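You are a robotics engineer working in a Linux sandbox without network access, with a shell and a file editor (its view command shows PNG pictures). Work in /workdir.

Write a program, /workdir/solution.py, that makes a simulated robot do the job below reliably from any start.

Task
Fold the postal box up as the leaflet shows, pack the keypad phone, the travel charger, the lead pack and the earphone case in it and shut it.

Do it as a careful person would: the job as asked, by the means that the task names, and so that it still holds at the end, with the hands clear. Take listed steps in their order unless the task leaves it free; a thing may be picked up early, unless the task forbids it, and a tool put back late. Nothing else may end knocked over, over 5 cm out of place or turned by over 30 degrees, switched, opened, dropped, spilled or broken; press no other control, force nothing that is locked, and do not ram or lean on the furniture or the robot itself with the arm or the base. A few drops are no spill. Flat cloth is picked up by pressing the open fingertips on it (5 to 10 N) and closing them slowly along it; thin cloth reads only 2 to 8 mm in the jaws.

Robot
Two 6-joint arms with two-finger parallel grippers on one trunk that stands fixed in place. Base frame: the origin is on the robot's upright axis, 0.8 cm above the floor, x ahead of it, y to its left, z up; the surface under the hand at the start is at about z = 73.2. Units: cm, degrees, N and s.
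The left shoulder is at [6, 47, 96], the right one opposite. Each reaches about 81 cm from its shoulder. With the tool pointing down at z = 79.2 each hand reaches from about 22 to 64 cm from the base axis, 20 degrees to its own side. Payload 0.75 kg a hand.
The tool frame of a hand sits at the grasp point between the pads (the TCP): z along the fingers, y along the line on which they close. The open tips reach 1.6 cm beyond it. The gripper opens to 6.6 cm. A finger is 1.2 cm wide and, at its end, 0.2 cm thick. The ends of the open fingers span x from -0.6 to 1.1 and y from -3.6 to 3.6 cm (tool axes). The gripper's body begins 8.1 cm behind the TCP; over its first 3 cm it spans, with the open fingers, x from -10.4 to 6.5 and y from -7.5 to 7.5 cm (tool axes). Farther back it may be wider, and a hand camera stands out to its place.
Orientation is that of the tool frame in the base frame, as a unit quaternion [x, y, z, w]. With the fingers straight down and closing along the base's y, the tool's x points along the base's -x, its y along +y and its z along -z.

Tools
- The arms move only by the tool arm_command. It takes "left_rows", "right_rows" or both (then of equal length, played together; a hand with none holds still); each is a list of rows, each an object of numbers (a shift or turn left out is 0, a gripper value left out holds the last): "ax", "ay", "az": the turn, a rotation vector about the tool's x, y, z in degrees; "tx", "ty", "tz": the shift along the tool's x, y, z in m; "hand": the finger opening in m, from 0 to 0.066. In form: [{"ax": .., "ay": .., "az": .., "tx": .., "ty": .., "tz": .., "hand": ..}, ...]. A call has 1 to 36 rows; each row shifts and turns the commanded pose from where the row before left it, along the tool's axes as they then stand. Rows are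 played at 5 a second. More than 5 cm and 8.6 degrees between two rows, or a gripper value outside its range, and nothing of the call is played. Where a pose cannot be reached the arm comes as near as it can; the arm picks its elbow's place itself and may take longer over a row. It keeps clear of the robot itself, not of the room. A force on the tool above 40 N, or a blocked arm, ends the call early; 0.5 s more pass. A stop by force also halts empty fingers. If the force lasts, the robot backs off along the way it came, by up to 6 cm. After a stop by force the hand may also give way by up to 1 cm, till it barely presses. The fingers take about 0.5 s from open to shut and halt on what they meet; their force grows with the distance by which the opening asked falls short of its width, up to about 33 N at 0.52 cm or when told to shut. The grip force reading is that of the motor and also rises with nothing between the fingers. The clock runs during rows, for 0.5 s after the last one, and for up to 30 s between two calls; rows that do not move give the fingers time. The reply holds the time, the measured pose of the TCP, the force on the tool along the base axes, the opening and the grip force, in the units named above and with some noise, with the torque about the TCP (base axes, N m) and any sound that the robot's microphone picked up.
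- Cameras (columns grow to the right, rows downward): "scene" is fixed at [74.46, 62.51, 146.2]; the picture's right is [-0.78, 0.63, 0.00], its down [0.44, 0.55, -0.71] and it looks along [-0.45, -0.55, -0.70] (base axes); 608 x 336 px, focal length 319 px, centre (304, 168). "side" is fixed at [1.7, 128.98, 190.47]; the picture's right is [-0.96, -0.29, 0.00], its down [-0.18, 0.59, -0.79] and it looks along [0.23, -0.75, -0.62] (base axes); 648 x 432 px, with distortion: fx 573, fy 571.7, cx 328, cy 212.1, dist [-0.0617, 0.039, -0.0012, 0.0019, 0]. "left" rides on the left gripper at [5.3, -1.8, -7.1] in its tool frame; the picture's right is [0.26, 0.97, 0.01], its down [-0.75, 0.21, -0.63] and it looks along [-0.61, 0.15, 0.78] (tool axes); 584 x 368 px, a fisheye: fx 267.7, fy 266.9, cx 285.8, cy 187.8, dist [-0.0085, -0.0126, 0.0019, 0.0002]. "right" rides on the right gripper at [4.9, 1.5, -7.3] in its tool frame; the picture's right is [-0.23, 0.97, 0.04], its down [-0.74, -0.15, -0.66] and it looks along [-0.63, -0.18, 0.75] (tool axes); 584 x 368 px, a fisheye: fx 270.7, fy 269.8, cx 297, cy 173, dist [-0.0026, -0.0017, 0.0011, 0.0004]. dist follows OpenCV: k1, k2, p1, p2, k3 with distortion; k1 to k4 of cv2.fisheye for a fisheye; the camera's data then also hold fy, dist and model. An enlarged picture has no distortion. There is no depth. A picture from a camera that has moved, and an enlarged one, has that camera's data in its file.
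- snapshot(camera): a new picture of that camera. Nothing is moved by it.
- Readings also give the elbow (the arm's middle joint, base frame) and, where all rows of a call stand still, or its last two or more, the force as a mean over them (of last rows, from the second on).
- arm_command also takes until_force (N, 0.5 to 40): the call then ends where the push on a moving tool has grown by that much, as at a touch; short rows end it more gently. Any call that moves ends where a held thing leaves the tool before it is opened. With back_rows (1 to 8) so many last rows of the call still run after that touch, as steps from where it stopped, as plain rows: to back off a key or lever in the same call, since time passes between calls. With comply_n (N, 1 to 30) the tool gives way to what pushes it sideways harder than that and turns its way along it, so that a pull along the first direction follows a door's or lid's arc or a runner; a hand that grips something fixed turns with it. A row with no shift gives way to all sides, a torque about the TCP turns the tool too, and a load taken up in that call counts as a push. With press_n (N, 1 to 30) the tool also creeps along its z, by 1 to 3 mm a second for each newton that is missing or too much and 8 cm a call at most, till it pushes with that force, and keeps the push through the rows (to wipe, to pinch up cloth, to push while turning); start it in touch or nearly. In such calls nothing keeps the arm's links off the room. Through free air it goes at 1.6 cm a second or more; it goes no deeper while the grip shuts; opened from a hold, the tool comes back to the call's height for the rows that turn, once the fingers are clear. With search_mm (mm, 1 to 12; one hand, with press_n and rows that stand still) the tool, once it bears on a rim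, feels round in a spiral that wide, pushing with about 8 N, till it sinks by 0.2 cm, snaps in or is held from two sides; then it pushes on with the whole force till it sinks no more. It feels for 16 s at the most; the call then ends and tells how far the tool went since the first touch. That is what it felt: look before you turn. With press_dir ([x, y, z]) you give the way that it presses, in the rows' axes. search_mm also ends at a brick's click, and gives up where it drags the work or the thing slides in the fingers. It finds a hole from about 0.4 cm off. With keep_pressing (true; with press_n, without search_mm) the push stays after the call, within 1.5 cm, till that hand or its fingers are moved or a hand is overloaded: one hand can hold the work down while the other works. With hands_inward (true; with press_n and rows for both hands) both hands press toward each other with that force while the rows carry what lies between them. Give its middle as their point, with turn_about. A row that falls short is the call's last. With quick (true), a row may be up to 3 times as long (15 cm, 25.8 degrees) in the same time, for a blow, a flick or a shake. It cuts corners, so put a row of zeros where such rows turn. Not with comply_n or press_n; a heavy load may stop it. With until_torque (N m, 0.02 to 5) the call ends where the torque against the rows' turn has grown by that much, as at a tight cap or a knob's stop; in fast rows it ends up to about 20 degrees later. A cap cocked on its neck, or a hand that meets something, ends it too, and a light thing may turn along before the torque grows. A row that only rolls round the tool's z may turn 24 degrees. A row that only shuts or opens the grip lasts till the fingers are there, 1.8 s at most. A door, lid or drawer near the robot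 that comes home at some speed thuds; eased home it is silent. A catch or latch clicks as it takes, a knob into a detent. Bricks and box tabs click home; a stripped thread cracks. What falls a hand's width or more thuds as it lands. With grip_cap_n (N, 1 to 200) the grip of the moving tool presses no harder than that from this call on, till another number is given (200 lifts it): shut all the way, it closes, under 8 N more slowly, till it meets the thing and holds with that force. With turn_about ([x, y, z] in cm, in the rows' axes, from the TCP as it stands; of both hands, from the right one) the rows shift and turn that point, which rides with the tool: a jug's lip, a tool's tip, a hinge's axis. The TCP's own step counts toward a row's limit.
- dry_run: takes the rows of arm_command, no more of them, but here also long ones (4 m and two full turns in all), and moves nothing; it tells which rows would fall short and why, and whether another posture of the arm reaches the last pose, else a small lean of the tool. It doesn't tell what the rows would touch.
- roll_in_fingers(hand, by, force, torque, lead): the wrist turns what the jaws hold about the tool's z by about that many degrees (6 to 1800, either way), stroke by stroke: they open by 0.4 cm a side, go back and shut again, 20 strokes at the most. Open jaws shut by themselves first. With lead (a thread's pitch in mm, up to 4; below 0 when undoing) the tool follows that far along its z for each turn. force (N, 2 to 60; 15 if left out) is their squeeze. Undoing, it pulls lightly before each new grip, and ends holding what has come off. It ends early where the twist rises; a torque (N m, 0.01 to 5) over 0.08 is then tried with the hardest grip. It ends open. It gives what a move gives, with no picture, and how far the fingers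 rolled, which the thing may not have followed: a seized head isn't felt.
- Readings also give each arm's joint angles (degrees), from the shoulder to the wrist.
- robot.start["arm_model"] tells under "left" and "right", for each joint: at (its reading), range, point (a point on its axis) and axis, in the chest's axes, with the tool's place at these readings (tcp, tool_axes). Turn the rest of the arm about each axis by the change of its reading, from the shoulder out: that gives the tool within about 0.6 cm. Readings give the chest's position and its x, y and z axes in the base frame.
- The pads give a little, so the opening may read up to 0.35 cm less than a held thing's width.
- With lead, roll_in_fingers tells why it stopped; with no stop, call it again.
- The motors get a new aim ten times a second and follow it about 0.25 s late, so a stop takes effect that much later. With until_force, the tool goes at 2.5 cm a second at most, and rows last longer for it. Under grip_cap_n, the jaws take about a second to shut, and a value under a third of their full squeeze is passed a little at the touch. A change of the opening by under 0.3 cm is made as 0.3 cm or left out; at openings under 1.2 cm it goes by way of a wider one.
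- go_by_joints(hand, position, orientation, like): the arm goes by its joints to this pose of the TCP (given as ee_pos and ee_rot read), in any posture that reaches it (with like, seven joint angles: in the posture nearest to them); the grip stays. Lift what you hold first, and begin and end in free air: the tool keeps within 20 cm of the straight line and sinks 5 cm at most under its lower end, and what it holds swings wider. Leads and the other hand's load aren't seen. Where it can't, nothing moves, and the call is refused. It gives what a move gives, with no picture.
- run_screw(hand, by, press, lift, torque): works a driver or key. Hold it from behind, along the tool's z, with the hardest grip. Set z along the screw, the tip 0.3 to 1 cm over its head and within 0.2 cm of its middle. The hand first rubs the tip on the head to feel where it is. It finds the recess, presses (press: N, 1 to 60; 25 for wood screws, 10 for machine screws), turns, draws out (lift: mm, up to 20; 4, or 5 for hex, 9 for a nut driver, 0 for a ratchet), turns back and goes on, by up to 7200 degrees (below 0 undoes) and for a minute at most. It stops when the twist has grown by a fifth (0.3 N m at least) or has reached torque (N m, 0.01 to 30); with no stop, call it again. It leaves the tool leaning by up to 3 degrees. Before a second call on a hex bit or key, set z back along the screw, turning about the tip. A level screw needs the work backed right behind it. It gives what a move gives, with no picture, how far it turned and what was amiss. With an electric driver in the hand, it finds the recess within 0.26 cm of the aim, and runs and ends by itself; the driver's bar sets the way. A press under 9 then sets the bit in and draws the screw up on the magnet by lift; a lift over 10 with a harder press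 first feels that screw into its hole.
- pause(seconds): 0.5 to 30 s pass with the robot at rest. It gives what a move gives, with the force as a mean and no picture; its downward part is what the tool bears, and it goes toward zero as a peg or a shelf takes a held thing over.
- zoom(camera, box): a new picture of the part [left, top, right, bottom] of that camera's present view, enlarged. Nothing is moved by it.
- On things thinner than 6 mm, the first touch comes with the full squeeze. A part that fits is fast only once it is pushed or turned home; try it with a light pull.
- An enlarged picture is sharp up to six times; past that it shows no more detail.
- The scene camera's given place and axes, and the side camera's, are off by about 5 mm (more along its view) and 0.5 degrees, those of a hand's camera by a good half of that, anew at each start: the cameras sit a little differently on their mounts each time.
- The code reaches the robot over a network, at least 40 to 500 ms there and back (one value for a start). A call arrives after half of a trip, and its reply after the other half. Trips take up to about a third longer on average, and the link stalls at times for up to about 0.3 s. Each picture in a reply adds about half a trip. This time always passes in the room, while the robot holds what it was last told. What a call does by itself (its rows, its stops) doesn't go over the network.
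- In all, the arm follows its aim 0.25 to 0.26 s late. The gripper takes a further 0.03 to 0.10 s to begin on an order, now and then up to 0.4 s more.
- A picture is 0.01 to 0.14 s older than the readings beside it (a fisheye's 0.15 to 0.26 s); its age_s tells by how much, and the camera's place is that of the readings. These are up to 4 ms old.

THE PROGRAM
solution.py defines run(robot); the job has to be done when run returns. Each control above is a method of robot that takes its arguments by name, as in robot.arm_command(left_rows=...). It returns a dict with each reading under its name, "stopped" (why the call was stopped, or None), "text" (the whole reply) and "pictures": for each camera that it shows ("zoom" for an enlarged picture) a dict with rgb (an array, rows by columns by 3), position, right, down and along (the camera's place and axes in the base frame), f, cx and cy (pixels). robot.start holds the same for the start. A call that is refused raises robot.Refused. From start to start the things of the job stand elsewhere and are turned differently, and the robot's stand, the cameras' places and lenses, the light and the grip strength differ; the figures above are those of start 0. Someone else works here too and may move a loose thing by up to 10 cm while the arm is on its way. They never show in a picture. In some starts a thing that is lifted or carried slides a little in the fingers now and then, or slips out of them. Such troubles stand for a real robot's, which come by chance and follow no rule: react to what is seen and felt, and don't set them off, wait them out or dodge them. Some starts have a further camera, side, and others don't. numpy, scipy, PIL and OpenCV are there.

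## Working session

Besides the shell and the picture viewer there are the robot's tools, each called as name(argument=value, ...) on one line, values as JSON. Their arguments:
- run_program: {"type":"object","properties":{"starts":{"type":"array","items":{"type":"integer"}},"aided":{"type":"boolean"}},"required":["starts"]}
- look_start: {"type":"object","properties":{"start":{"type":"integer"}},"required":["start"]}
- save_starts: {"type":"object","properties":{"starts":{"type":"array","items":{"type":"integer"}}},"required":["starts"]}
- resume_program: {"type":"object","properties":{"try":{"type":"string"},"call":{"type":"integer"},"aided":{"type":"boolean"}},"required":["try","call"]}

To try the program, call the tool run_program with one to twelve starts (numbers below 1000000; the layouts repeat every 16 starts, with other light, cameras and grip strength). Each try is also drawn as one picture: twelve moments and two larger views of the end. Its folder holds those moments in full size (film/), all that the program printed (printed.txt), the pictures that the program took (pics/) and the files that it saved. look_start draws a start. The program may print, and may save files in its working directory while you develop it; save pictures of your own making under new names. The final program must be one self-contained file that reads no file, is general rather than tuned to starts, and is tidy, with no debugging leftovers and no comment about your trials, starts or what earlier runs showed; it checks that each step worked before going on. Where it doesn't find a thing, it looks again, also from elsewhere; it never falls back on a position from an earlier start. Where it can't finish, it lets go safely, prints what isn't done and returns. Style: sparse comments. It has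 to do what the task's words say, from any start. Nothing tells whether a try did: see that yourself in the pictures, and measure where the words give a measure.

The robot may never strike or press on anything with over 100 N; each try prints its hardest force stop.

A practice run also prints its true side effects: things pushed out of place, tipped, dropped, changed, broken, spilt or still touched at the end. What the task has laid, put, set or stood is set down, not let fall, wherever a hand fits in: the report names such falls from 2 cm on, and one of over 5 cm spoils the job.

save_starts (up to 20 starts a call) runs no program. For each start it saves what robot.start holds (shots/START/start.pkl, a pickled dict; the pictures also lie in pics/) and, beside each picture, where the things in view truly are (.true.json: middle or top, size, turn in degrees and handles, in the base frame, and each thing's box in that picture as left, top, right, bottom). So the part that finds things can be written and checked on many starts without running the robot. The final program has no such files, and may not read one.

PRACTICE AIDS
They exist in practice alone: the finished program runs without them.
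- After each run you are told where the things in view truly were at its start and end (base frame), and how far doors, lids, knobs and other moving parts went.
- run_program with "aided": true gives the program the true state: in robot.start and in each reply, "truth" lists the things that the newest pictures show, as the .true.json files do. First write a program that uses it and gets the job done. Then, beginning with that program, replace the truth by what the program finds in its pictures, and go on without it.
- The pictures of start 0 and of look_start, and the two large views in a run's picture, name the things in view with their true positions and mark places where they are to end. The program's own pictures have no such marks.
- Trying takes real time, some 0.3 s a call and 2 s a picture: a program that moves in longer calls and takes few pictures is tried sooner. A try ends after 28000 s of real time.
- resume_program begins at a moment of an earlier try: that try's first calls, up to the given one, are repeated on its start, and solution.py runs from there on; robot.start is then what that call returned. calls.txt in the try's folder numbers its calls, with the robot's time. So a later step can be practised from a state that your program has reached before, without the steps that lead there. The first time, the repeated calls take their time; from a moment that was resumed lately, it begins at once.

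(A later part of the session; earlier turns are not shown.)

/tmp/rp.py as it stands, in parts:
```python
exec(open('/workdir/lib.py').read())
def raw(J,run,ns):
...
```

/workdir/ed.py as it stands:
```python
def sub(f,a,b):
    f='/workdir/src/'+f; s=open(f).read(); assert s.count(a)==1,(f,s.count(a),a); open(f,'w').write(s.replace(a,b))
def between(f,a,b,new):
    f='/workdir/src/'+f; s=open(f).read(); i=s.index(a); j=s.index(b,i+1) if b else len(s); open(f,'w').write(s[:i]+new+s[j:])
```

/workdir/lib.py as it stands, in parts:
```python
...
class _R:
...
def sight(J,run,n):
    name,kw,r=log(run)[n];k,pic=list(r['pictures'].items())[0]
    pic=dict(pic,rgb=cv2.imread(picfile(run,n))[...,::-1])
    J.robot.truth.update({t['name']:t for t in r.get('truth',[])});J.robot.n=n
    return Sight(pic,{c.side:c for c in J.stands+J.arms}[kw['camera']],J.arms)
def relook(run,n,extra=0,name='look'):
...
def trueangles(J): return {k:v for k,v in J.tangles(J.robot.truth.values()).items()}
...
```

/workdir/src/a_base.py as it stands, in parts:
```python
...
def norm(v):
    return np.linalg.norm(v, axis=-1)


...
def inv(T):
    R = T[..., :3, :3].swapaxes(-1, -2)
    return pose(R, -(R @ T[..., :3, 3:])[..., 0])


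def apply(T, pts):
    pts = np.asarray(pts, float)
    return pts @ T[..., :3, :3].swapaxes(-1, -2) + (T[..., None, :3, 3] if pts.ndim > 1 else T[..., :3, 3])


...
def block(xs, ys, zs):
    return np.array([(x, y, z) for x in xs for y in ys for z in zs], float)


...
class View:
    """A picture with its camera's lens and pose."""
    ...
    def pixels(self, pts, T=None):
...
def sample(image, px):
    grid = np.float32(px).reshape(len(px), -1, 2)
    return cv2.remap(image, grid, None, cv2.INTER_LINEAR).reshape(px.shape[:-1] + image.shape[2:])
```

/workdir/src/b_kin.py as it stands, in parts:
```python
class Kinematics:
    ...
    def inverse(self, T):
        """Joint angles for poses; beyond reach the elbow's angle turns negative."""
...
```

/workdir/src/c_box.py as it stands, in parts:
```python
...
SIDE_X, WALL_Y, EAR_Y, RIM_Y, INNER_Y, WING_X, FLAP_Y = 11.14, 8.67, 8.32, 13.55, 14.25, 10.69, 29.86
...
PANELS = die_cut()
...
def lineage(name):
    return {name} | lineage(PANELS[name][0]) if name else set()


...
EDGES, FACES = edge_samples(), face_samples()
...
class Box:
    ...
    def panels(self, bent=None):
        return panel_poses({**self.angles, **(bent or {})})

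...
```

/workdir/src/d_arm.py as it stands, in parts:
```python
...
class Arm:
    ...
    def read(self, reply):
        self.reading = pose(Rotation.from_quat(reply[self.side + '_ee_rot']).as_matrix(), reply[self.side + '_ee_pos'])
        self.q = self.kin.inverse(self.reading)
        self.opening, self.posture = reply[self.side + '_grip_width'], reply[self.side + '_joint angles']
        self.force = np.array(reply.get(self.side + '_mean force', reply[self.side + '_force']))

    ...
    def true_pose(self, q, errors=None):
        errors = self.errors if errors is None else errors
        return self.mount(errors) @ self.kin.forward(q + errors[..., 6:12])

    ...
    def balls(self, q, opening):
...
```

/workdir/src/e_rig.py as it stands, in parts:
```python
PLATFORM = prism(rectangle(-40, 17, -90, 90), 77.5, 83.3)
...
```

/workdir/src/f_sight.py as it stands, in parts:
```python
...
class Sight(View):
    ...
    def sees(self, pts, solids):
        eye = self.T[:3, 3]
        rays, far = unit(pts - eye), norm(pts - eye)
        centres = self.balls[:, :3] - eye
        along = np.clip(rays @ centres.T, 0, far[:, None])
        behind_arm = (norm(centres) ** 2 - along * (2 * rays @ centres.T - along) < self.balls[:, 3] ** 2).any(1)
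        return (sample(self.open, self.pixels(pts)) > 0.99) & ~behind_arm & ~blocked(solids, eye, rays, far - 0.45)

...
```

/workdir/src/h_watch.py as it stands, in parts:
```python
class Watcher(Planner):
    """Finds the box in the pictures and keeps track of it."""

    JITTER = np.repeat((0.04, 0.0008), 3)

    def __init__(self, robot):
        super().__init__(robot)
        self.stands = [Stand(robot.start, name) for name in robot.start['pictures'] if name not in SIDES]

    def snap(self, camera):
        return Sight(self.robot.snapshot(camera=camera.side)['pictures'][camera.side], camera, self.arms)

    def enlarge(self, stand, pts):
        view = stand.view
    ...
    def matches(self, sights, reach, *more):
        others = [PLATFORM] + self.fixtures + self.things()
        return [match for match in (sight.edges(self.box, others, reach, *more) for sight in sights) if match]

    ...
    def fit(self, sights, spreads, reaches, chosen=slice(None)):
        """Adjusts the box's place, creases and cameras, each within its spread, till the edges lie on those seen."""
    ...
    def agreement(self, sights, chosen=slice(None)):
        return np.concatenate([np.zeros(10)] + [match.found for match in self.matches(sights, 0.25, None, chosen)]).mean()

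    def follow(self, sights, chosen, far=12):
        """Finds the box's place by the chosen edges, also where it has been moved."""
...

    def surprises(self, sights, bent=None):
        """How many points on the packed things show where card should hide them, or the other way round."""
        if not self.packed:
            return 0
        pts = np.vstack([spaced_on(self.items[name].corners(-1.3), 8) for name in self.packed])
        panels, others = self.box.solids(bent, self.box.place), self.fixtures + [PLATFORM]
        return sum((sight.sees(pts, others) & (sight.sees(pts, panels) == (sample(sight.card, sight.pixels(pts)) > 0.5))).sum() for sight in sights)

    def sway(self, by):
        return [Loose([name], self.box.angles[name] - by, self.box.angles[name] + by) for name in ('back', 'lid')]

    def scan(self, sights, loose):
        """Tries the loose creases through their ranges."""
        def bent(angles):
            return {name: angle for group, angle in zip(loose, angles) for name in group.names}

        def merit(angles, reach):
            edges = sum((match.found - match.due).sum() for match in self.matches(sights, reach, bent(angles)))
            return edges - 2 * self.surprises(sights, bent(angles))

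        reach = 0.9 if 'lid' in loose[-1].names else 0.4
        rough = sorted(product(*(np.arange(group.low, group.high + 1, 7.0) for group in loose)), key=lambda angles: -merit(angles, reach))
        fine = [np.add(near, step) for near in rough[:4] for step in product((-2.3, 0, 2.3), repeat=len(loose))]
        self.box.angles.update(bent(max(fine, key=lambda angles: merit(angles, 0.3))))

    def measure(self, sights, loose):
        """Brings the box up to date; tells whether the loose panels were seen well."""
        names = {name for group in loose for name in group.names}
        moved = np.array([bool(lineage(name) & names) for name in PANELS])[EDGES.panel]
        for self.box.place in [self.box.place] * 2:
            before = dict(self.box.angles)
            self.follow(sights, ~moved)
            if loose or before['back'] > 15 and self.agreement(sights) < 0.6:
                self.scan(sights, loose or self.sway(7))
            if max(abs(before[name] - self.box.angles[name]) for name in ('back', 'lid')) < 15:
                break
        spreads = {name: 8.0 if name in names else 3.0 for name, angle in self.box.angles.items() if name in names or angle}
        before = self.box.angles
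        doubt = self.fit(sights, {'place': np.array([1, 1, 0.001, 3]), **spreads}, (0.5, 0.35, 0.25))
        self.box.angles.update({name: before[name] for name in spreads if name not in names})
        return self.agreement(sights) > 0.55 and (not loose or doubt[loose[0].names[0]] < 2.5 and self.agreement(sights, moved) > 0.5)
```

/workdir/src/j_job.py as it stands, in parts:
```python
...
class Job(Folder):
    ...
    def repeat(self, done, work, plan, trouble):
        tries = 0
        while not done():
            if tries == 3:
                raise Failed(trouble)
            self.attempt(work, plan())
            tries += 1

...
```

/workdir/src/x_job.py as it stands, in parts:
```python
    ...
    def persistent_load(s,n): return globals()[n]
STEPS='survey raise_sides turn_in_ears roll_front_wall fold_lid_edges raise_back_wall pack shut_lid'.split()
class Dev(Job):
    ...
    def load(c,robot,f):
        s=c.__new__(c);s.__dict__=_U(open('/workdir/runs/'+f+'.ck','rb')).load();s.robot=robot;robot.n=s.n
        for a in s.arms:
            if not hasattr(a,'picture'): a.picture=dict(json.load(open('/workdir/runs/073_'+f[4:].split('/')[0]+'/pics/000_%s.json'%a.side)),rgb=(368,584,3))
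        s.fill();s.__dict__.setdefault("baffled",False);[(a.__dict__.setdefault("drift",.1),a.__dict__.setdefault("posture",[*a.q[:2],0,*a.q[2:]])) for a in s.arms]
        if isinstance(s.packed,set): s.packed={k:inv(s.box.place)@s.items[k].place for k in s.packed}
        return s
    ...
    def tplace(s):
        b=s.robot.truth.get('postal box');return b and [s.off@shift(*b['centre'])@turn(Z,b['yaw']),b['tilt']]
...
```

View /tmp/o.png

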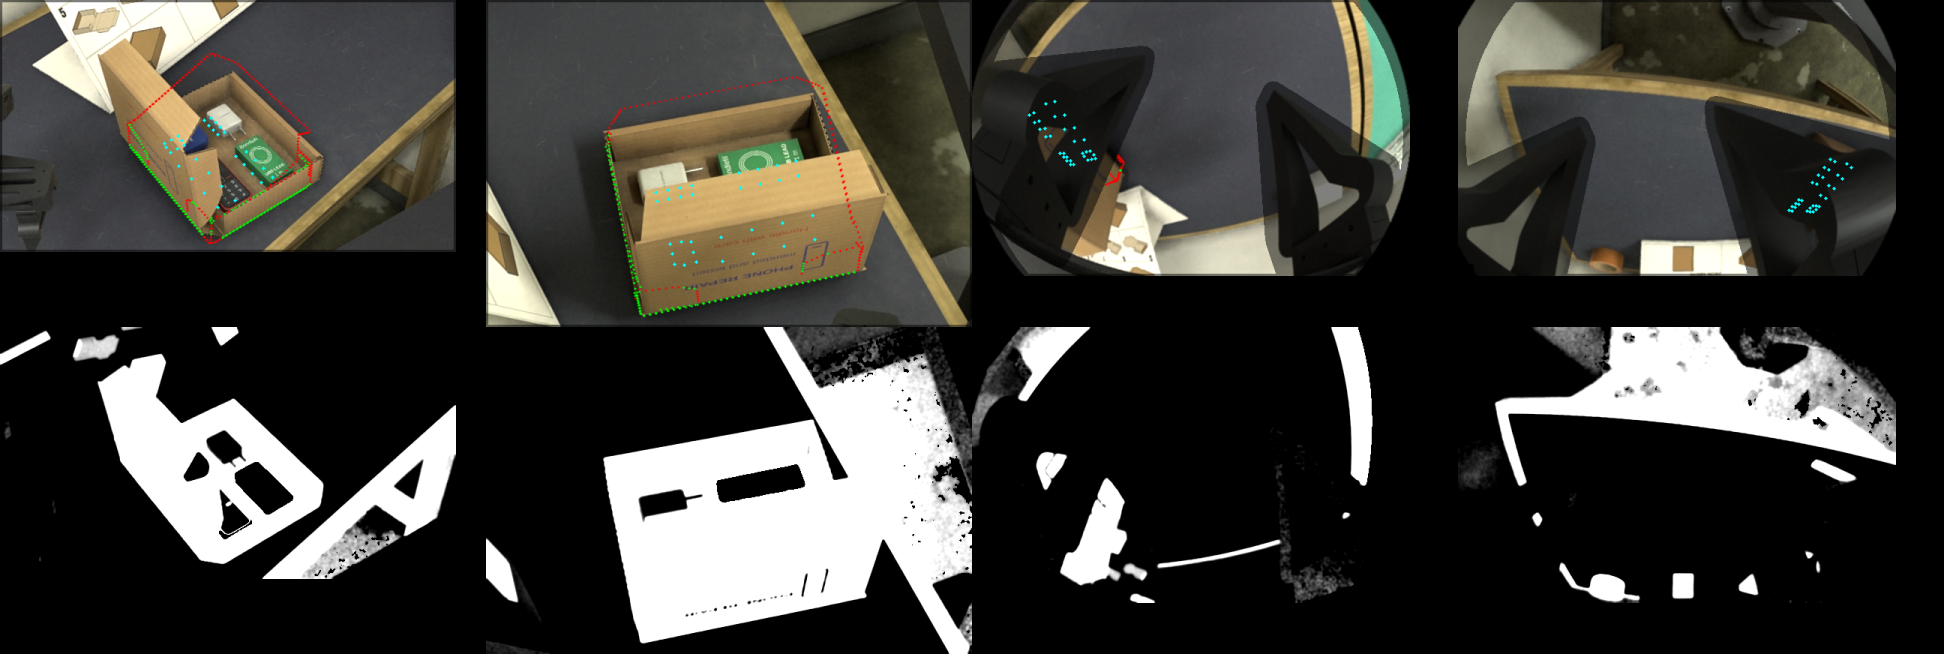

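```bash
cd /workdir && cat > /tmp/e.py <<'EOF'
exec(open('/workdir/ed.py').read())
between('h_watch.py',"    def surprises","    def sway","""    def holes(self, sights, bent=None):
        \"\"\"How many points of the lid do not look like card, though nothing hides them.\"\"\"
        pts = apply(self.box.place @ self.box.panels(bent)['lid'], self.LID_FACE)
        return sum((sight.sees(pts, self.fixtures + [PLATFORM]) & (sample(sight.card, sight.pixels(pts)) < 0.3)).sum() for sight in sights)

    def merit(self, sights, reach, bent=None):
        return sum((match.found - match.due).sum() for match in self.matches(sights, reach, bent)) - 2 * self.holes(sights, bent)

""")
sub('h_watch.py',"""    JITTER = np.repeat((0.04, 0.0008), 3)
""","""    JITTER = np.repeat((0.04, 0.0008), 3)
    LID_FACE = block(np.linspace(-9, 9, 12), np.linspace(RIM_Y + 1.7, FLAP_Y - 1.7, 9), [0])
""")
between('h_watch.py',"        def merit(angles, reach):","    def measure","""        reach = 0.9 if 'lid' in loose[-1].names else 0.4
        grid = product(*(np.arange(group.low, group.high + 1, 7.0) for group in loose))
        rough = sorted(grid, key=lambda angles: -self.merit(sights, reach, bent(angles)))
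        fine = [np.add(near, step) for near in rough[:4] for step in product((-2.3, 0, 2.3), repeat=len(loose))]
        self.box.angles.update(bent(max(fine, key=lambda angles: self.merit(sights, 0.3, bent(angles)))))

""")
between('h_watch.py',"    def measure",None,"""    def measure(self, sights, loose):
        \"\"\"Brings the box up to date; tells whether the loose panels were seen well.\"\"\"
        def attempt(guess):
            box.place, box.angles = place, {**angles, **guess}
            self.follow(sights, ~moved)
            if loose or angles['back'] > 15 and self.agreement(sights) < 0.6:
                self.scan(sights, loose or self.sway(7))
            kept = {name: angle for name, angle in box.angles.items() if angle and name not in halfway}
            spreads = {'place': np.array([1, 1, 0.001, 3]), **dict.fromkeys(kept, 3.0), **dict.fromkeys(halfway, 8.0)}
            doubt = self.fit(sights, spreads, (0.5, 0.35, 0.25))
            box.angles.update(kept)
            return self.merit(sights, 0.3), box.place, box.angles, doubt

        box, place, angles = self.box, self.box.place, self.box.angles
        halfway = {name: (group.low + group.high) / 2 for group in loose for name in group.names}
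        moved = np.array([bool(lineage(name) & set(halfway)) for name in PANELS])[EDGES.panel]
        tried = [attempt({})]
        if 'lid' in halfway and self.agreement(sights) < 0.75:
            tried += [attempt(box.angles), attempt(halfway)]
        _, box.place, box.angles, doubt = max(tried, key=lambda entry: entry[0])
        return self.agreement(sights) > 0.55 and (not loose or doubt[loose[0].names[0]] < 2.5 and self.agreement(sights, moved) > 0.5)
""")
EOF
python3 /tmp/e.py && time python3 /tmp/rp.py | grep -v '^1\|^    '
cat > /tmp/ls.py <<'EOF'
exec(open('/workdir/lib.py').read())
import io,contextlib
L=pickle.load(open('/tmp/lidset.pkl','rb'))
part=int(sys.argv[1])
for run,n,step,kind in L[part::2]:
  for prior in ([None] if kind=='held' or step!='shut_lid' else [None,'wrong']):
    try: J,S=relook(run,n,2)
    except Exception as e: print('ERR',run,n,repr(e)[:50]);break
    A=trueangles(J)
    if 'lid' not in A or 'back' not in A: break
    if prior: J.box.angles.update(dict(back=90,lid=62))
    t=time.process_time();base=len(J.stands)+2
    with contextlib.redirect_stdout(io.StringIO()):
        for k in range(base,len(S)+1):
            ok=J.measure(S[:k],J.loose)
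            if ok: break
    E=J.box.angles;T=J.tplace();d=norm((inv(J.box.place)@T[0])[:2,3]) if T else 0
    bad=abs(E['back']+E['lid']-A['back']-A['lid'])>6 or abs(E['back']-A['back'])>10 or d>.5
    print(run,n,step,kind,prior,'ok' if ok else 'UNSURE',k-base,'b%.0f/%.0f l%.0f/%.0f d%.2f ag%.2f holes %d t%.1f'%(E['back'],A['back'],E['lid'],A['lid'],d,J.agreement(S[:k]),J.holes(S[:len(J.stands)]),time.process_time()-t),'sh',[int(J.holes([s],dict(back=88,lid=92))) for s in S[:len(J.stands)]],'BAD'*int(bad),flush=True)
EOF
export OMP_NUM_THREADS=1 OPENBLAS_NUM_THREADS=1; (timeout 2400 python3 /tmp/ls.py 0 > /tmp/ls0.txt 2>&1 &) ; (timeout 2400 python3 /tmp/ls.py 1 > /tmp/ls1.txt 2>&1 &); sleep 240; cat /tmp/ls0.txt | head -50
```

```text
FLAP 48
  look 986 [43.9  2.2] 2.0 d0.00 ag0.77  
  look 986 [43.7  2. ] 3.0 d0.00 ag0.75  
  look 986 [43.8  2. ] 3.0 d0.00 ag0.79  back=49/nan lid=36/nan
  look 986 [43.7  2. ] 3.0 d0.00 ag0.81  
  look 986 [43.6  1.7] 4.0 d0.00 ag0.68  
  look 986 [43.7  1.6] 4.0 d0.00 ag0.81  back=49/nan lid=37/nan
FLAP 56
  look 986 [43.9  2.2] 2.0 d0.00 ag0.75  
  look 986 [43.7  2. ] 3.0 d0.00 ag0.85  
  look 986 [43.8  1.9] 3.0 d0.00 ag0.80  back=49/nan lid=36/nan
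  look 986 [43.7  2. ] 3.0 d0.00 ag0.81  
  look 986 [43.6  1.7] 4.0 d0.00 ag0.80  
  look 986 [43.7  1.6] 4.0 d0.00 ag0.81  back=48/nan lid=38/nan
FLAP 62
  look 986 [43.9  2.2] 2.0 d0.00 ag0.83  
  look 986 [43.7  2. ] 3.0 d0.00 ag0.71  
  look 986 [43.8  1.9] 3.0 d0.00 ag0.82  back=49/nan lid=36/nan
  look 986 [43.7  2. ] 3.0 d0.00 ag0.82  
  look 986 [43.6  1.7] 4.0 d0.00 ag0.68  
  look 986 [43.7  1.6] 4.0 d0.00 ag0.81  back=49/nan lid=37/nan
FLAP 70
  look 986 [43.9  2.2] 2.0 d0.00 ag0.79  
  look 986 [43.7  2. ] 3.0 d0.00 ag0.64  
  look 986 [43.8  1.9] 3.0 d0.00 ag0.81  back=49/nan lid=36/nan
  look 986 [43.7  2. ] 3.0 d0.00 ag0.81  
  look 986 [43.7  1.7] 4.0 d0.00 ag0.64  
  look 986 [43.7  1.6] 4.0 d0.00 ag0.81  back=49/nan lid=37/nan
083_start32 924 raise_back_wall full None ok 0 b34/36 l11/10 d0.15 ag0.87 holes 4 t5.4 sh [0, 0] 
083_start32 1163 shut_lid full None ok 0 b53/54 l50/49 d0.15 ag0.79 holes 4 t6.3 sh [33, 3] 
083_start32 1163 shut_lid full wrong ok 0 b53/54 l50/49 d0.15 ag0.79 holes 4 t6.3 sh [33, 3] 
083_start32 1241 shut_lid full None ok 0 b34/36 l59/57 d0.17 ag0.82 holes 1 t6.3 sh [43, 0] 
083_start32 1241 shut_lid full wrong ok 0 b34/36 l59/57 d0.16 ag0.82 holes 1 t20.9 sh [43, 0] 
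083_start32 1322 shut_lid full None ok 0 b36/37 l59/58 d0.18 ag0.82 holes 1 t6.9 sh [41, 1] 
083_start32 1322 shut_lid full wrong ok 0 b36/37 l59/58 d0.18 ag0.82 holes 1 t6.5 sh [41, 1] 
083_start36 1188 shut_lid full None ok 0 b38/38 l9/9 d0.17 ag0.91 holes 0 t6.3 sh [46, 41] 
083_start36 1188 shut_lid full wrong ok 0 b38/38 l9/9 d0.17 ag0.91 holes 0 t5.9 sh [46, 41] 
083_start36 1263 shut_lid full None ok 0 b52/52 l52/52 d0.23 ag0.82 holes 0 t6.1 sh [41, 42] 
083_start36 1263 shut_lid full wrong ok 0 b52/52 l52/52 d0.23 ag0.82 holes 0 t6.0 sh [41, 42] 
083_start36 1314 shut_lid full None ok 0 b52/52 l52/52 d0.21 ag0.76 holes 0 t6.0 sh [48, 49] 
083_start36 1314 shut_lid full wrong ok 0 b52/52 l52/52 d0.21 ag0.76 holes 0 t5.9 sh [48, 48] 
083_start39 736 raise_back_wall full None ok 0 b35/35 l10/10 d0.06 ag0.91 holes 0 t5.6 sh [0, 0] 
083_start39 991 shut_lid full None ok 0 b51/52 l52/52 d0.07 ag0.80 holes 0 t6.2 sh [39, 26] 
083_start39 991 shut_lid full wrong ok 0 b52/52 l52/52 d0.07 ag0.80 holes 0 t6.2 sh [39, 26] 
083_start39 1043 shut_lid full None ok 0 b52/52 l52/51 d0.05 ag0.72 holes 0 t18.1 sh [43, 36] 
083_start39 1043 shut_lid full wrong ok 0 b52/52 l52/51 d0.05 ag0.72 holes 0 t18.9 sh [43, 35] 
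083_start39 1095 shut_lid full None ok 0 b52/52 l52/52 d0.06 ag0.68 holes 0 t19.0 sh [49, 22] 
083_start39 1095 shut_lid full wrong ok 0 b52/52 l52/52 d0.05 ag0.69 holes 0 t18.2 sh [50, 23] 
087_start101 850 raise_back_wall full None ok 0 b45/38 l0/9 d0.23 ag0.88 holes 0 t6.0 sh [0, 0] 
087_start101 1072 shut_lid full None ok 0 b88/87 l91/93 d0.32 ag0.85 holes 2 t5.4 sh [1, 1] 
087_start101 1072 shut_lid full wrong ok 0 b88/87 l91/93 d0.32 ag0.85 holes 2 t5.6 sh [1, 1] 
087_start104 1052 shut_lid full None ok 0 b39/38 l7/10 d0.23 ag0.80 holes 0 t5.3 sh [48, 52] 
087_start104 1052 shut_lid full wrong ok 0 b40/38 l7/10 d0.23 ag0.81 holes 0 t5.2 sh [48, 52] 
087_start104 1155 shut_lid full None ok 0 b88/88 l90/94 d0.10 ag0.86 holes 2 t5.4 sh [0, 1] 
087_start104 1155 shut_lid full wrong ok 0 b88/88 l90/94 d0.10 ag0.86 holes 2 t5.2 sh [0, 1] 
real	2m30.098s
user	2m28.890s
sys	0m0.152s
```

```bash
cd /workdir && sed -n '/DONE raise_back_wall/,$p' runs/110_start896007/dev.txt | cut -c1-220; cat runs/109_start896007/printed.txt; cat runs/109_start704004/printed.txt; ls runs/109_start704004; grep -n -i "stop\|force" runs/109_start704004/calls.txt | head; sed -n 1,5p runs/109_start704004/calls.txt
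```

```text
DONE raise_back_wall 881 t=1320
  item 883 earphone case calls 2 err [-0.2  0.1] -1 [ 0.1 -0.1] box [ 11.2 -29.4] tilt 0
CK 883 Put earphone case  t=1330
 plan along=0.0 pitch=0.0 skew=0.0 lean=0.0 spin=0.0 flip=0.0 fault=0.0 score=0.0 right
 transfer 883 earphone case [ 50.7 -46.9] -> [ 46.1 -13.7] along=0.0 pitch=0.0 skew=0.0 lean=0.0 spin=0.0 flip=0.0 fault=0.0 score=0.0 right
  look 903 [ 40.1 -17. ] -1.0 d0.03 ag0.79  rim=84/80! inner=95/100!
  look 913 [ 40.1 -17.2] -2.0 d0.16 ag0.80  rim=84/80! inner=95/100!
  item 915 earphone case calls 2 err [-0.1 -0. ] 0 [-0.2 -0.3] box [5.8 4. ] tilt 0
  item 917 keypad phone calls 2 err [0.2 0.1] 0 [0.2 0.2] box [-1.6 45.3] tilt 0
CK 917 Put keypad phone  t=1373
 place [ 40.1 -17.2] -2.0 -> [42.7 -1.7] -48.0 fault 0.0
  look 928 [ 40.2 -17.2] -2.0 d0.14 ag0.69  rim=84/80! inner=95/100!
    . 934   e [ 0.2 -0.4 -0.2] w 0.84 m0.0  box [ 2.1 15.   0. ] -47 0 
  look 941 [42.3 -1.7] -47.0 d0.05 ag0.38 UNSURE 
  look 943 [42.3 -1.6] -48.0 d0.09 ag0.51 UNSURE 
  look 945 [42.3 -1.6] -47.0 d0.10 ag0.57  
  item 947 keypad phone calls 2 err [0.2 0.1] 0 [0.2 0.3] box [-23.6  18.2] tilt 0
 plan along=0.0 pitch=-0.1 skew=0.0 lean=0.0 spin=180.0 flip=180.0 fault=0.0 score=0.0 left
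 transfer 947 keypad phone [39.7 28.1] -> [42.8  4.4] along=0.0 pitch=-0.1 skew=0.0 lean=0.0 spin=180.0 flip=180.0 fault=0.0 score=0.0 left
  look 965 [42.3 -1.6] -48.0 d0.05 ag0.50 UNSURE 
  look 967 [42.3 -1.6] -48.0 d0.07 ag0.53 UNSURE 
  look 969 [42.3 -1.6] -48.0 d0.03 ag0.57  
  look 978 [42.3 -1.6] -47.0 d0.07 ag0.53 UNSURE 
  look 980 [42.3 -1.6] -47.0 d0.05 ag0.58  
  item 982 keypad phone calls 2 err [-0.1  0.1] 0 [0.  0.1] box [-3.8  4.6] tilt 0
  item 984 lead pack calls 2 err [-0.2  0.1] 0 [0.2 0.2] box [ 31.8 -44.6] tilt 0
CK 984 Put lead pack  t=1464
 plan along=0.0 pitch=0.0 skew=0.0 lean=0.0 spin=0.0 flip=0.0 fault=0.0 score=0.0 right
 transfer 984 lead pack [ 31.  -55.2] -> [37.5 -0.5] along=0.0 pitch=0.0 skew=0.0 lean=0.0 spin=0.0 flip=0.0 fault=0.0 score=0.0 right
  look 1004 [42.2 -1.6] -47.0 d0.07 ag0.37 UNSURE 
  look 1007 [42.3 -1.7] -47.0 d0.08 ag0.47 UNSURE 
  look 1009 [42.3 -1.8] -47.0 d0.10 ag0.53 UNSURE 
  look 1021 [42.3 -1.7] -47.0 d0.07 ag0.55  
  item 1023 lead pack calls 2 err [0.1 0. ] 1 [0.2 0.3] box [-4.2 -2.8] tilt 0
  item 1048 travel charger calls 25 err [-0.3 -0.2] -1 [-0.3 -1. ] box [-5.8 22.8] tilt 0
CK 1048 Put travel charger  t=1561
 place [42.3 -1.7] -47.0 -> [49.9 15.5] -44.0 fault 0.1
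  item 1092 travel charger calls 40 err [-0.3 -0.1] -1 [-0.1 -1. ] box [-5.7 22.8] tilt 0
 transfer 1092 travel charger [55.1 17.9] -> [41.1 39.6] dx=-14.0 dy=21.7 yaw=25.1 along=0.1 pitch=-8.4 skew=-16.9 lean=-2.1 spin=180.0 flip=0.0 fault=2.0 score=2.1 left
trying again: the travel charger has moved
  look 1102 [42.4 -1.6] -47.0 d0.16 ag0.40 UNSURE back=35/30!
  look 1104 [42.3 -1.6] -48.0 d0.08 ag0.49 UNSURE back=35/30!
  look 1106 [42.3 -1.6] -48.0 d0.05 ag0.55  back=35/30!
  item 1148 travel charger calls 42 err [-0.3 -0.2] -2 [-0.1 -1.6] box [-5.8 22.8] tilt 0
CK 1148 Put travel charger  t=1690
 place [42.3 -1.6] -48.0 -> [48.2 14.8] -46.0 fault 0.1
  item 1192 travel charger calls 40 err [-0.6 -0.2] 0 [-0.2 -1.9] box [-5.7 23. ] tilt 0
 transfer 1192 travel charger [55.4 18.1] -> [42.8 35.5] dx=-12.6 dy=17.5 yaw=18.5 along=0.3 pitch=-17.1 skew=12.0 lean=1.8 spin=0.0 flip=0.0 fault=1.8 score=1.9 left
trying again: the travel charger has moved
  look 1201 [42.5 -1.5] -47.0 d0.13 ag0.39 UNSURE back=35/30!
  look 1203 [42.4 -1.6] -47.0 d0.02 ag0.46 UNSURE back=35/30!
  look 1205 [42.3 -1.5] -47.0 d0.05 ag0.52 UNSURE back=35/30!
  item 1241 travel charger calls 34 err [-0.4 -0.2] -1 [-0.2 -1.7] box [-5.6 22.7] tilt 0
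CK 1241 Put travel charger  t=1816
 place [42.3 -1.5] -47.0 -> [48.5 14.3] -43.0 fault 0.1
  item 1285 travel charger calls 40 err [-0.3 -0.2] -2 [-0.2 -1.3] box [-5.7 22.7] tilt 0
 transfer 1285 travel charger [55.1 18. ] -> [40.5 35. ] dx=-14.6 dy=17.0 yaw=31.6 along=-0.2 pitch=11.1 skew=12.7 lean=-2.3 spin=0.0 flip=180.0 fault=1.9 score=2.0 left
trying again: the travel charger has moved
  look 1294 [39.1 -6.4] -52.0 d0.19 ag0.53 UNSURE 
  look 1296 [39.1 -6.3] -52.0 d0.12 ag0.60  
  item 1298 travel charger calls 2 err [-0.2 -0. ] 0 [-0.2 -0.6] box [-9.2 27.4] tilt 0
CK 1298 Put travel charger  t=1895
 place [39.1 -6.3] -52.0 -> [41.4  2.4] -112.0 fault 0.0
  look 1308 [39.1 -6.4] -52.0 d0.14 ag0.57  
    . 1314   e [0.1 0.1 0.1] w 0.84 m0.0  box [-5.7  7.4  0. ] -60 0 
  look 1320 [41.4  2.6] -111.0 d0.13 ag0.56  
  item 1322 travel charger calls 2 err [ 0.1 -0. ] -1 [-0.  -0.1] box [-19.    6.9] tilt 0
 plan along=-0.1 pitch=8.2 skew=-0.0 lean=0.4 spin=180.0 flip=180.0 fault=0.0 score=0.0 left
 transfer 1322 travel charger [54.8 17.9] -> [36.3 -1. ] along=-0.1 pitch=8.2 skew=-0.0 lean=0.4 spin=180.0 flip=180.0 fault=0.0 score=0.0 left
  look 1341 [41.4  2.6] -111.0 d0.15 ag0.56  
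  look 1351 [41.4  2.7] -111.0 d0.13 ag0.57  
  item 1353 travel charger calls 2 err [-0.5 -0.5] 0 [-0.2 -1.7] box [ 4.4 -3.3] tilt 0
  item 1355 earphone case calls 2 err [-0.1 -0.3] 0 [-0.5 -0.3] box [5.3 4.4] tilt 0
  item 1357 keypad phone calls 2 err [-0.   0.1] 0 [0.1 0.2] box [-4.   5.1] tilt 0
  item 1359 lead pack calls 2 err [0.1 0.2] 0 [0.2 0.2] box [-4.1 -2.2] tilt 0
  item 1361 travel charger calls 2 err [-0.1 -0.4] 0 [-0.1 -0.5] box [ 4.7 -3.7] tilt 0
DONE pack 1361 t=1977
  look 1365 [41.5  2.6] -111.0 d0.14 ag0.86  back=32/32 lid=-0/nan
CK 1365 Shut back 152 t=1977
 place [41.5  2.6] -111.0 -> [42.6  1.9] -155.0 fault 0.0
  look 1377 [41.4  2.6] -111.0 d0.14 ag0.84  
    . 1383  flap nan e [0.  0.1 0. ] w 0.84 m0.0  box [-0.2  1.2  0. ] -42 0 
  look 1389 [42.6  2.4] -153.0 d0.07 ag0.78  
 plan along=0.0 pitch=8.4 lean=-61.9 spin=180.0 hpitch=-3.8 hspin=180.0 fault=0.0 score=0.0 right
  look 1396 [42.5  2.3] -153.0 d0.12 ag0.82  
    . 1405 back 42/42 lid -0/1 flap 57 e [ 0.  -0.2 -0.1] w 6.57 m0.0  box [-0.1 -0.1  0. ] 0 0 
    . 1406 back 62/61 lid -0/3 flap 57 e [ 0.  -0.1 -0.2] w 6.57 m-0.0  box [-0.1 -0.1  0. ] 0 0 
    . 1407 back 82/79 lid -0/6 flap 57 e [ 0.1 -0.1 -0.2] w 6.57 m-0.0  box [-0.1 -0.1  0. ] 0 0 
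    . 1408 back 90/90 lid 12/8 flap 57 e [0.  0.  0.2] w 6.57 m-0.1  box [-0.1 -0.5  0. ] 0 0 
    . 1409 back 90/90 lid 32/36 flap 57 e [ 0.7 -0.9 -0. ] w 6.59 m-0.0  box [ 0.2 -0.8  0. ] -2 0 
    . 1410 back 90/91 lid 52/55 flap 57 e [ 0.7 -0.7 -0.4] w 6.59 m-0.1  box [ 0.2 -0.8  0. ] -2 0 
    . 1411 back 90/91 lid 62/63 flap 57 e [ 0.6 -0.7 -0.4] w 6.59 m-0.8  box [ 0.2 -0.8  0. ] -2 0 
    . 1412 back 90/90 lid 62/65 flap 57 e [ 0.4  0.1 -0.4] w 6.59 m0.0  box [ 0.2 -0.6  0. ] -2 0 
  look 1418 [42.1  2.8] -155.0 d0.04 ag0.69  back ear-=87/92! back ear+=86/92!
    . 1424 back 90/90 lid 68/69 flap 72/69 flap 69 e [ 0.1 -0.1 -0.2] w 5.19 m0.0  box [-0.  -0.2  0. ] 0 0 
    . 1426 back 90/90 lid 68/69 flap 90/99 flap 99 e [-0. -0. -0.] w 4.62 m0.0  box [-0.1 -0.6  0. ] -1 0 
    . 1427 back 90/89 lid 68/70 flap 99/116 flap 116 e [0.  0.1 0.1] w 4.28 m0.0  box [-0.2 -1.   0. ] 0 0 
    . 1430 back 90/88 lid 80/83 flap 99/113 flap 113 e [0.  0.1 0.2] w 4.26 m0.0  box [-0.2 -1.   0. ] 0 0 
    . 1431 back 90/87 lid 83/85 flap 70/91 flap 91 e [ 0.1 -0.1  0.1] w 4.24 m0.0  box [-0.1 -0.6  0. ] 0 0 
    . 1432 back 90/87 lid 84/86 flap 40/91 flap 91 e [ 0.  -0.2  0.1] w 5.46 m0.0  box [-0.1 -0.6  0. ] 0 0 
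    . 1433 back 90/87 lid 88/91 flap 35/88 flap 88 e [ 0.  -0.2 -0.2] w 6.49 m0.0  box [-0.1 -0.6  0. ] 0 0 
    . 1434 back 90/88 lid 91/94 flap 35/86 flap 86 e [ 0.1 -0.4 -0.2] w 6.49 m0.0  box [-0.1 -0.6  0. ] 0 0 
    . 1435 back 90/88 lid 89/94 flap 35/85 flap 85 e [-0.  -0.3 -0.2] w 6.47 m0.0  box [-0.1 -0.6  0. ] 0 0 
  look 1446 [41.8  3.4] -155.0 d0.08 ag0.83  back=88/88 lid=101/94!
DONE shut_lid 1450 t=2114
trying again: the travel charger has moved
trying again: the travel charger has moved
trying again: the fingers do not get round the travel charger
trying again: stopped in row 2 (right hand): the force on the tool passed its limit at 40 N (the readings are from after the stop); the commanded pose is now the measured one
trying again: stopped in row 3 (right hand): the force on the tool passed its limit at 40 N (the readings are from after the stop) (hand on the other arm); the commanded pose is now the measured one
calls.txt
film
film.png
pics
printed.txt
solution.py
1 0.1 s snapshot
2 0.5 s snapshot
3 0.8 s snapshot
4 1.1 s snapshot
5 3.2 s zoom
```

```bash
cd /workdir && cat > /tmp/t.py <<'EOF'
exec(open('/workdir/lib.py').read())
run='109_start704004'
cks=sorted(int(f.split('/')[-1][:-3]) for f in glob.glob('/workdir/runs/110_start704004/[0-9]*.ck'))
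r=_R();J=Dev.load(r,'110_start704004/%d'%cks[0]);r.truth={}
fs=sorted(glob.glob(f'/workdir/runs/{run}/pics/*.json'),key=lambda f:int(f.split('/')[-1].split('_')[0]))
fs=[f for f in fs if 'true' not in f]
calls={int(l.split()[0]):l.split()[1:] for l in open(f'/workdir/runs/{run}/calls.txt')}
for a,b in zip(fs,fs[1:]):
    na,nb=(int(f.split('/')[-1].split('_')[0]) for f in (a,b))
    if a.endswith('left.json') and b.endswith('right.json') and nb==na+1:
        B=[];P=[]
        for arm,f in zip(J.arms,(a,b)):
            pic=json.load(open(f));pic['rgb']=np.zeros((368,584,3),np.uint8)
            q=arm.kin.inverse(View(pic).T@inv(arm.camera));B.append(arm.balls(q,3));P.append(arm.true_pose(q)[:3,3])
        D=norm(B[0][0][:,None]-B[1][0][None])-B[0][1][:,None]-B[1][1]
        print(na,calls[na][0],P[0].round(),P[1].round(),'gap %.1f'%D.min(),np.array(np.unravel_index(D.argmin(),D.shape)))
EOF
python3 /tmp/t.py; grep -v '^    \.' runs/110_start704004/dev.txt | grep '^CK\|place\|plan' | cut -c1-170
```

```text
3 0.8 [ 33.  12. 100.] [ 42. -24. 101.] gap 20.4 [ 6 10]
14 9.9 [32. 36. 95.] [ 32. -36.  95.] gap 56.3 [11 11]
85 161.4 [32. 36. 95.] [ 32. -36.  95.] gap 56.6 [11 11]
102 184.9 [30. -4. 76.] [ 42. -16.  82.] gap 9.1 [6 5]
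114 201.7 [30. -4. 76.] [ 43. -13.  77.] gap 6.8 [6 6]
139 261.1 [30. -1. 82.] [ 40. -14.  87.] gap 10.8 [5 3]
143 292.3 [30. -1. 82.] [ 40. -14.  87.] gap 10.8 [5 3]
152 302.9 [32. 36. 95.] [ 41. -11.  85.] gap 34.0 [11 13]
165 324.6 [32. 36. 95.] [ 45. -28.  86.] gap 51.3 [11 13]
169 333.7 [32. 36. 95.] [ 45. -28.  86.] gap 51.3 [11 13]
201 374.2 [32. 36. 95.] [ 44. -28.  85.] gap 51.2 [11 13]
214 390.3 [32. 36. 95.] [ 46. -29.  85.] gap 51.5 [11 13]
228 412.5 [27. -8. 81.] [ 39. -24.  76.] gap 9.2 [ 5 13]
240 443.6 [ 26. -13.  77.] [ 39. -24.  76.] gap 5.5 [ 6 13]
264 481.2 [ 30. -11.  86.] [ 40. -25.  83.] gap 8.8 [ 5 13]
268 485.5 [ 30. -11.  86.] [ 40. -25.  83.] gap 8.8 [ 5 13]
276 494.8 [32. 36. 95.] [ 27. -18.  85.] gap 36.0 [ 6 11]
290 525.9 [32. 36. 95.] [24.  1. 85.] gap 16.9 [ 6 11]
305 550.9 [35.  4. 76.] [ 47. -14.  84.] gap 13.1 [10  5]
321 571.6 [35.  5. 83.] [ 39. -14.  85.] gap 8.8 [10 13]
325 577.3 [35.  5. 83.] [ 39. -14.  85.] gap 8.8 [10 13]
333 588.2 [32. 36. 95.] [24.  1. 85.] gap 17.0 [ 6 11]
348 613.7 [32. 36. 95.] [23. -3. 85.] gap 20.4 [ 6 11]
361 626.0 [47. 11. 83.] [33. -3. 76.] gap 13.2 [2 6]
377 659.2 [39. 11. 84.] [32. -5. 83.] gap 9.7 [13  6]
392 675.1 [40. 13. 83.] [33. -5. 76.] gap 10.8 [1 6]
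407 693.5 [40. 11. 84.] [33. -6. 83.] gap 9.0 [13  6]
411 697.3 [40. 11. 84.] [33. -6. 83.] gap 9.0 [13  6]
419 714.4 [23. -2. 85.] [ 32. -36.  95.] gap 21.8 [13 10]
431 734.9 [25. -1. 85.] [ 32. -36.  95.] gap 22.2 [13 10]
445 758.4 [27. 12. 84.] [37. -7. 76.] gap 13.5 [ 5 13]
460 792.1 [35. 10. 84.] [38. -9. 83.] gap 10.1 [13 13]
464 796.9 [35. 10. 84.] [38. -9. 83.] gap 10.1 [13 13]
507 846.0 [37. -1. 76.] [ 32. -26.  76.] gap 8.5 [10  6]
517 858.3 [37.  1. 83.] [ 40. -24.  83.] gap 8.6 [10  6]
521 868.6 [37.  1. 83.] [ 40. -24.  83.] gap 8.6 [10  6]
539 891.2 [39.  1. 76.] [ 38. -24.  76.] gap 8.4 [10  6]
548 917.9 [37. -0. 83.] [ 40. -25.  83.] gap 8.4 [10  6]
564 937.1 [39. -1. 76.] [ 26. -17.  84.] gap 11.7 [11 13]
579 958.0 [40.  1. 83.] [ 35. -16.  84.] gap 10.5 [10 13]
595 977.0 [27. -1. 87.] [44. -6. 76.] gap 7.2 [11 19]
611 1001.0 [27. -2. 87.] [45. -7. 83.] gap 8.8 [10 10]
627 1021.3 [35. -1. 77.] [50. -8. 86.] gap 7.6 [10  1]
643 1048.1 [34.  0. 83.] [51. -8. 87.] gap 9.9 [10  2]
658 1074.6 [37. 14. 83.] [41. -7. 76.] gap 13.2 [6 6]
670 1109.9 [38. 14. 77.] [41. -7. 76.] gap 11.5 [6 6]
706 1155.9 [38.  3. 85.] [ 41. -10.  83.] gap 3.6 [ 6 11]
710 1156.9 [38.  3. 85.] [ 41. -10.  83.] gap 3.6 [ 6 11]
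718 1168.7 [29. -2. 84.] [ 32. -36.  95.] gap 20.7 [13 10]
730 1183.6 [25. 14. 86.] [ 32. -36.  95.] gap 35.8 [13 10]
743 1208.2 [30. -9. 76.] [ 45. -16.  83.] gap 7.6 [6 2]
755 1228.4 [30. -8. 76.] [ 45. -13.  77.] gap 5.3 [ 6 10]
776 1261.6 [29. -6. 82.] [ 43. -15.  86.] gap 9.1 [6 2]
780 1272.9 [29. -6. 82.] [ 43. -15.  86.] gap 9.1 [6 2]
811 1311.4 [47.  9. 84.] [ 32. -36.  95.] gap 27.8 [11 11]
824 1329.2 [42. 19. 86.] [ 32. -36.  95.] gap 37.6 [11 11]
837 1342.4 [44. -3. 76.] [ 30. -14.  82.] gap 8.6 [10  2]
848 1357.3 [44. -2. 76.] [ 29. -10.  77.] gap 5.8 [10 10]
870 1396.8 [44.  0. 82.] [ 34. -12.  85.] gap 9.1 [2 1]
884 1418.3 [41.  0. 76.] [ 32. -11.  86.] gap 9.0 [13  1]
903 1440.4 [40.  4. 82.] [ 32. -11.  87.] gap 11.6 [13  2]
907 1443.7 [40.  4. 82.] [ 32. -11.  87.] gap 11.6 [13  2]
915 1453.5 [43. 20. 85.] [ 32. -36.  95.] gap 38.2 [11 11]
928 1475.8 [42. 10. 85.] [ 32. -36.  95.] gap 28.0 [11 11]
941 1490.2 [30. -8. 77.] [ 32. -21.  83.] gap 5.4 [11 10]
952 1503.8 [29. -8. 77.] [ 31. -20.  77.] gap 5.0 [11 10]
965 1521.3 [29. -4. 82.] [ 31. -18.  83.] gap 7.3 [11 10]
979 1541.0 [32. -4. 76.] [ 29. -17.  83.] gap 6.1 [13 10]
990 1553.0 [32. -4. 76.] [ 30. -16.  77.] gap 3.3 [13 10]
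1001 1568.0 [30. -5. 76.] [ 29. -16.  77.] gap 0.9 [13 10]
1016 1586.4 [31. -1. 82.] [ 28. -11.  87.] gap 4.4 [13  2]
1031 1616.5 [32.  3. 77.] [ 31. -14.  85.] gap 10.2 [11  2]
1049 1651.6 [32.  6. 83.] [ 32. -11.  86.] gap 10.1 [11 10]
1062 1674.3 [34. 22. 76.] [ 30. -13.  83.] gap 27.0 [13  0]
1074 1685.0 [34. 22. 76.] [30. -8. 78.] gap 22.9 [13  1]
1094 1718.0 [34. 23. 83.] [31. -8. 92.] gap 23.6 [13  0]
1116 1738.8 [28. 19. 83.] [ 32. -36.  95.] gap 43.7 [13 10]
1125 1750.3 [28. 19. 85.] [ 32. -36.  95.] gap 43.5 [13 10]
1149 1790.6 [37. 16. 83.] [ 32. -36.  95.] gap 38.6 [ 6 10]
1159 1809.0 [37. 16. 85.] [ 32. -36.  95.] gap 38.3 [ 6 10]
1167 1817.0 [35. 12. 88.] [ 55. -41.  90.] gap 37.0 [ 6 11]
1174 1828.9 [36. 29. 85.] [ 32. -36.  95.] gap 50.9 [ 6 11]
1187 1858.5 [35.  9. 85.] [ 32. -36.  95.] gap 31.0 [ 6 10]
1209 1882.8 [32. 36. 95.] [38.  3. 83.] gap 20.8 [11 16]
1219 1902.5 [32. 36. 95.] [38.  3. 85.] gap 20.3 [11  6]
1244 1934.8 [32. 36. 95.] [29.  6. 83.] gap 17.9 [6 6]
1254 1948.4 [32. 36. 95.] [28.  5. 84.] gap 17.6 [6 6]
1268 1969.8 [32. 36. 95.] [24.  7. 91.] gap 17.2 [6 6]
1276 1993.6 [37. 15. 84.] [ 26. -32.  85.] gap 42.7 [3 0]
CK 70 Sweep side- 171 t=124
 plan along=0.7 pitch=24.5 lean=-34.0 last_lean=-15.5 spin=0.0 hx=0.9 hy=-0.4 hturn=-104.4 hlean=-23.5 hpitch=6.6 fault=0.1 score=0.4 right
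CK 128 Sweep side+ 171 t=214
 place [31.1 -5.3] 154.0 -> [ 35.8 -21. ] 152.0 fault 0.8
 place [ 35.8 -20.8] 151.0 -> [ 35.9 -21.3] 151.0 fault 1.0
 plan along=2.9 pitch=35.0 lean=-24.2 last_lean=-12.2 spin=0.0 hx=-3.4 hy=-0.1 hturn=-100.1 hlean=9.6 hpitch=-0.4 fault=0.7 score=1.0 left
CK 199 Tuck back ear- 169 t=363
 place [ 36.2 -21.3] 151.0 -> [36.3 -4.6] -170.0 fault 0.1
 plan pitch=24.8 last_lean=20.1 spin=0.0 hx=0.9 hy=-1.3 hturn=4.7 hlean=11.3 hpitch=8.8 fault=0.0 score=0.0 right
CK 300 Tuck back ear- 171 t=540
 plan pitch=30.1 last_lean=22.1 spin=0.0 hx=1.8 hy=-2.4 hturn=1.6 hlean=1.6 hpitch=3.6 fault=0.0 score=0.0 right
CK 329 Tuck front ear- 169 t=580
 plan pitch=24.4 last_lean=20.0 spin=180.0 hx=2.9 hy=1.4 hturn=-2.5 hlean=-6.8 hpitch=10.1 fault=0.0 score=0.0 left
CK 360 Tuck back ear+ 169 t=638
 plan pitch=25.6 last_lean=25.5 spin=0.0 hx=-2.2 hy=-2.5 hturn=2.5 hlean=12.0 hpitch=-2.5 fault=0.0 score=0.1 right
CK 390 Tuck front ear+ 169 t=694
 place [36.2 -4.4] -170.0 -> [38.2 -8.2] 173.0 fault 0.0
 plan pitch=27.9 last_lean=21.2 spin=180.0 hx=-3.0 hy=1.7 hturn=3.1 hlean=-10.1 hpitch=-1.4 fault=0.0 score=0.1 left
CK 443 Sweep side- 97 t=775
 plan along=0.9 pitch=13.4 lean=-31.4 last_lean=-6.4 spin=0.0 hx=2.4 hy=-1.4 hturn=-79.0 hlean=-1.5 hpitch=20.3 fault=0.0 score=0.1 right
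CK 474 Sweep side+ 97 t=821
 plan along=0.9 pitch=7.4 lean=-29.0 last_lean=-10.3 spin=0.0 hx=-2.5 hy=1.4 hturn=96.4 hlean=-6.5 hpitch=12.8 fault=0.0 score=0.1 left
CK 504 Roll front 163 t=859
 plan along=-3.2 pitch=-14.7 lean=-31.0 last_lean=-35.3 spin=0.0 hx=-1.0 hy=2.9 hturn=120.1 hlean=3.3 hpitch=31.7 fault=0.1 score=0.4 left
CK 577 Sweep wing- 172 t=974
 place [39.5 -8.8] 173.0 -> [35.5  8.7] 174.0 fault 0.1
 plan along=-1.2 pitch=27.3 lean=-32.7 last_lean=-10.0 spin=180.0 hx=3.4 hy=20.4 hturn=89.8 hlean=-0.2 hpitch=-31.9 fault=0.0 score=0.3 right
CK 648 Sweep wing+ 172 t=1089
 place [35.3  9.1] 174.0 -> [39.5 13.3] -171.0 fault 0.6
 plan along=-2.1 pitch=-8.0 lean=-28.7 last_lean=-12.5 spin=0.0 hx=0.5 hy=21.1 hturn=-90.2 hlean=7.7 hpitch=36.4 fault=0.3 score=0.5 right
CK 739 Sweep wing+ 174 t=1229
 place [39.2 12.7] -170.0 -> [40.5 12.2] 173.0 fault 0.0
 plan along=0.9 pitch=14.9 lean=-29.0 last_lean=-9.4 spin=0.0 hx=-4.0 hy=23.3 hturn=-80.7 hlean=11.5 hpitch=-16.9 fault=0.0 score=0.1 left
CK 793 Sweep flap 122 t=1303
 plan along=-1.3 pitch=-3.1 lean=-32.5 last_lean=-17.2 spin=180.0 hx=-0.7 hy=20.2 hturn=-103.0 hlean=-14.8 hpitch=33.4 fault=0.0 score=0.3 right
CK 847 Lid back 106 t=1375
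 plan along=-0.1 pitch=-0.2 lean=-44.0 last_lean=-40.2 spin=180.0 hx=-1.0 hy=0.1 hturn=-58.5 hlean=11.6 hpitch=10.2 fault=0.0 score=0.0 right
CK 893 Put earphone case  t=1458
 plan along=0.0 pitch=0.0 skew=0.0 lean=0.0 spin=0.0 flip=0.0 fault=0.0 score=0.0 left
CK 928 Put keypad phone  t=1508
 plan along=-0.0 pitch=-0.0 skew=-0.0 lean=-0.0 spin=180.0 flip=0.0 fault=0.0 score=0.0 left
CK 961 Put lead pack  t=1554
 place [40.4 15.2] 172.0 -> [36.  -1.5] 174.0 fault 0.0
 plan along=-0.0 pitch=5.3 skew=0.0 lean=-0.0 spin=0.0 flip=0.0 fault=0.0 score=0.0 right
CK 1022 Put travel charger  t=1650
 plan along=0.0 pitch=0.0 skew=0.0 lean=0.0 spin=0.0 flip=0.0 fault=0.0 score=0.0 right
CK 1066 Shut back 152 t=1708
 plan along=0.0 pitch=-0.0 lean=-62.0 spin=180.0 hpitch=0.2 hspin=180.0 fault=0.0 score=0.0 rightTraceback (most recent call last):
  File "/tmp/t.py", line 16, in <module>
    print(na,calls[na][0],P[0].round(),P[1].round(),'gap %.1f'%D.min(),np.array(np.unravel_index(D.argmin(),D.shape)))
             ~~~~~^^^^
KeyError: 1298
```

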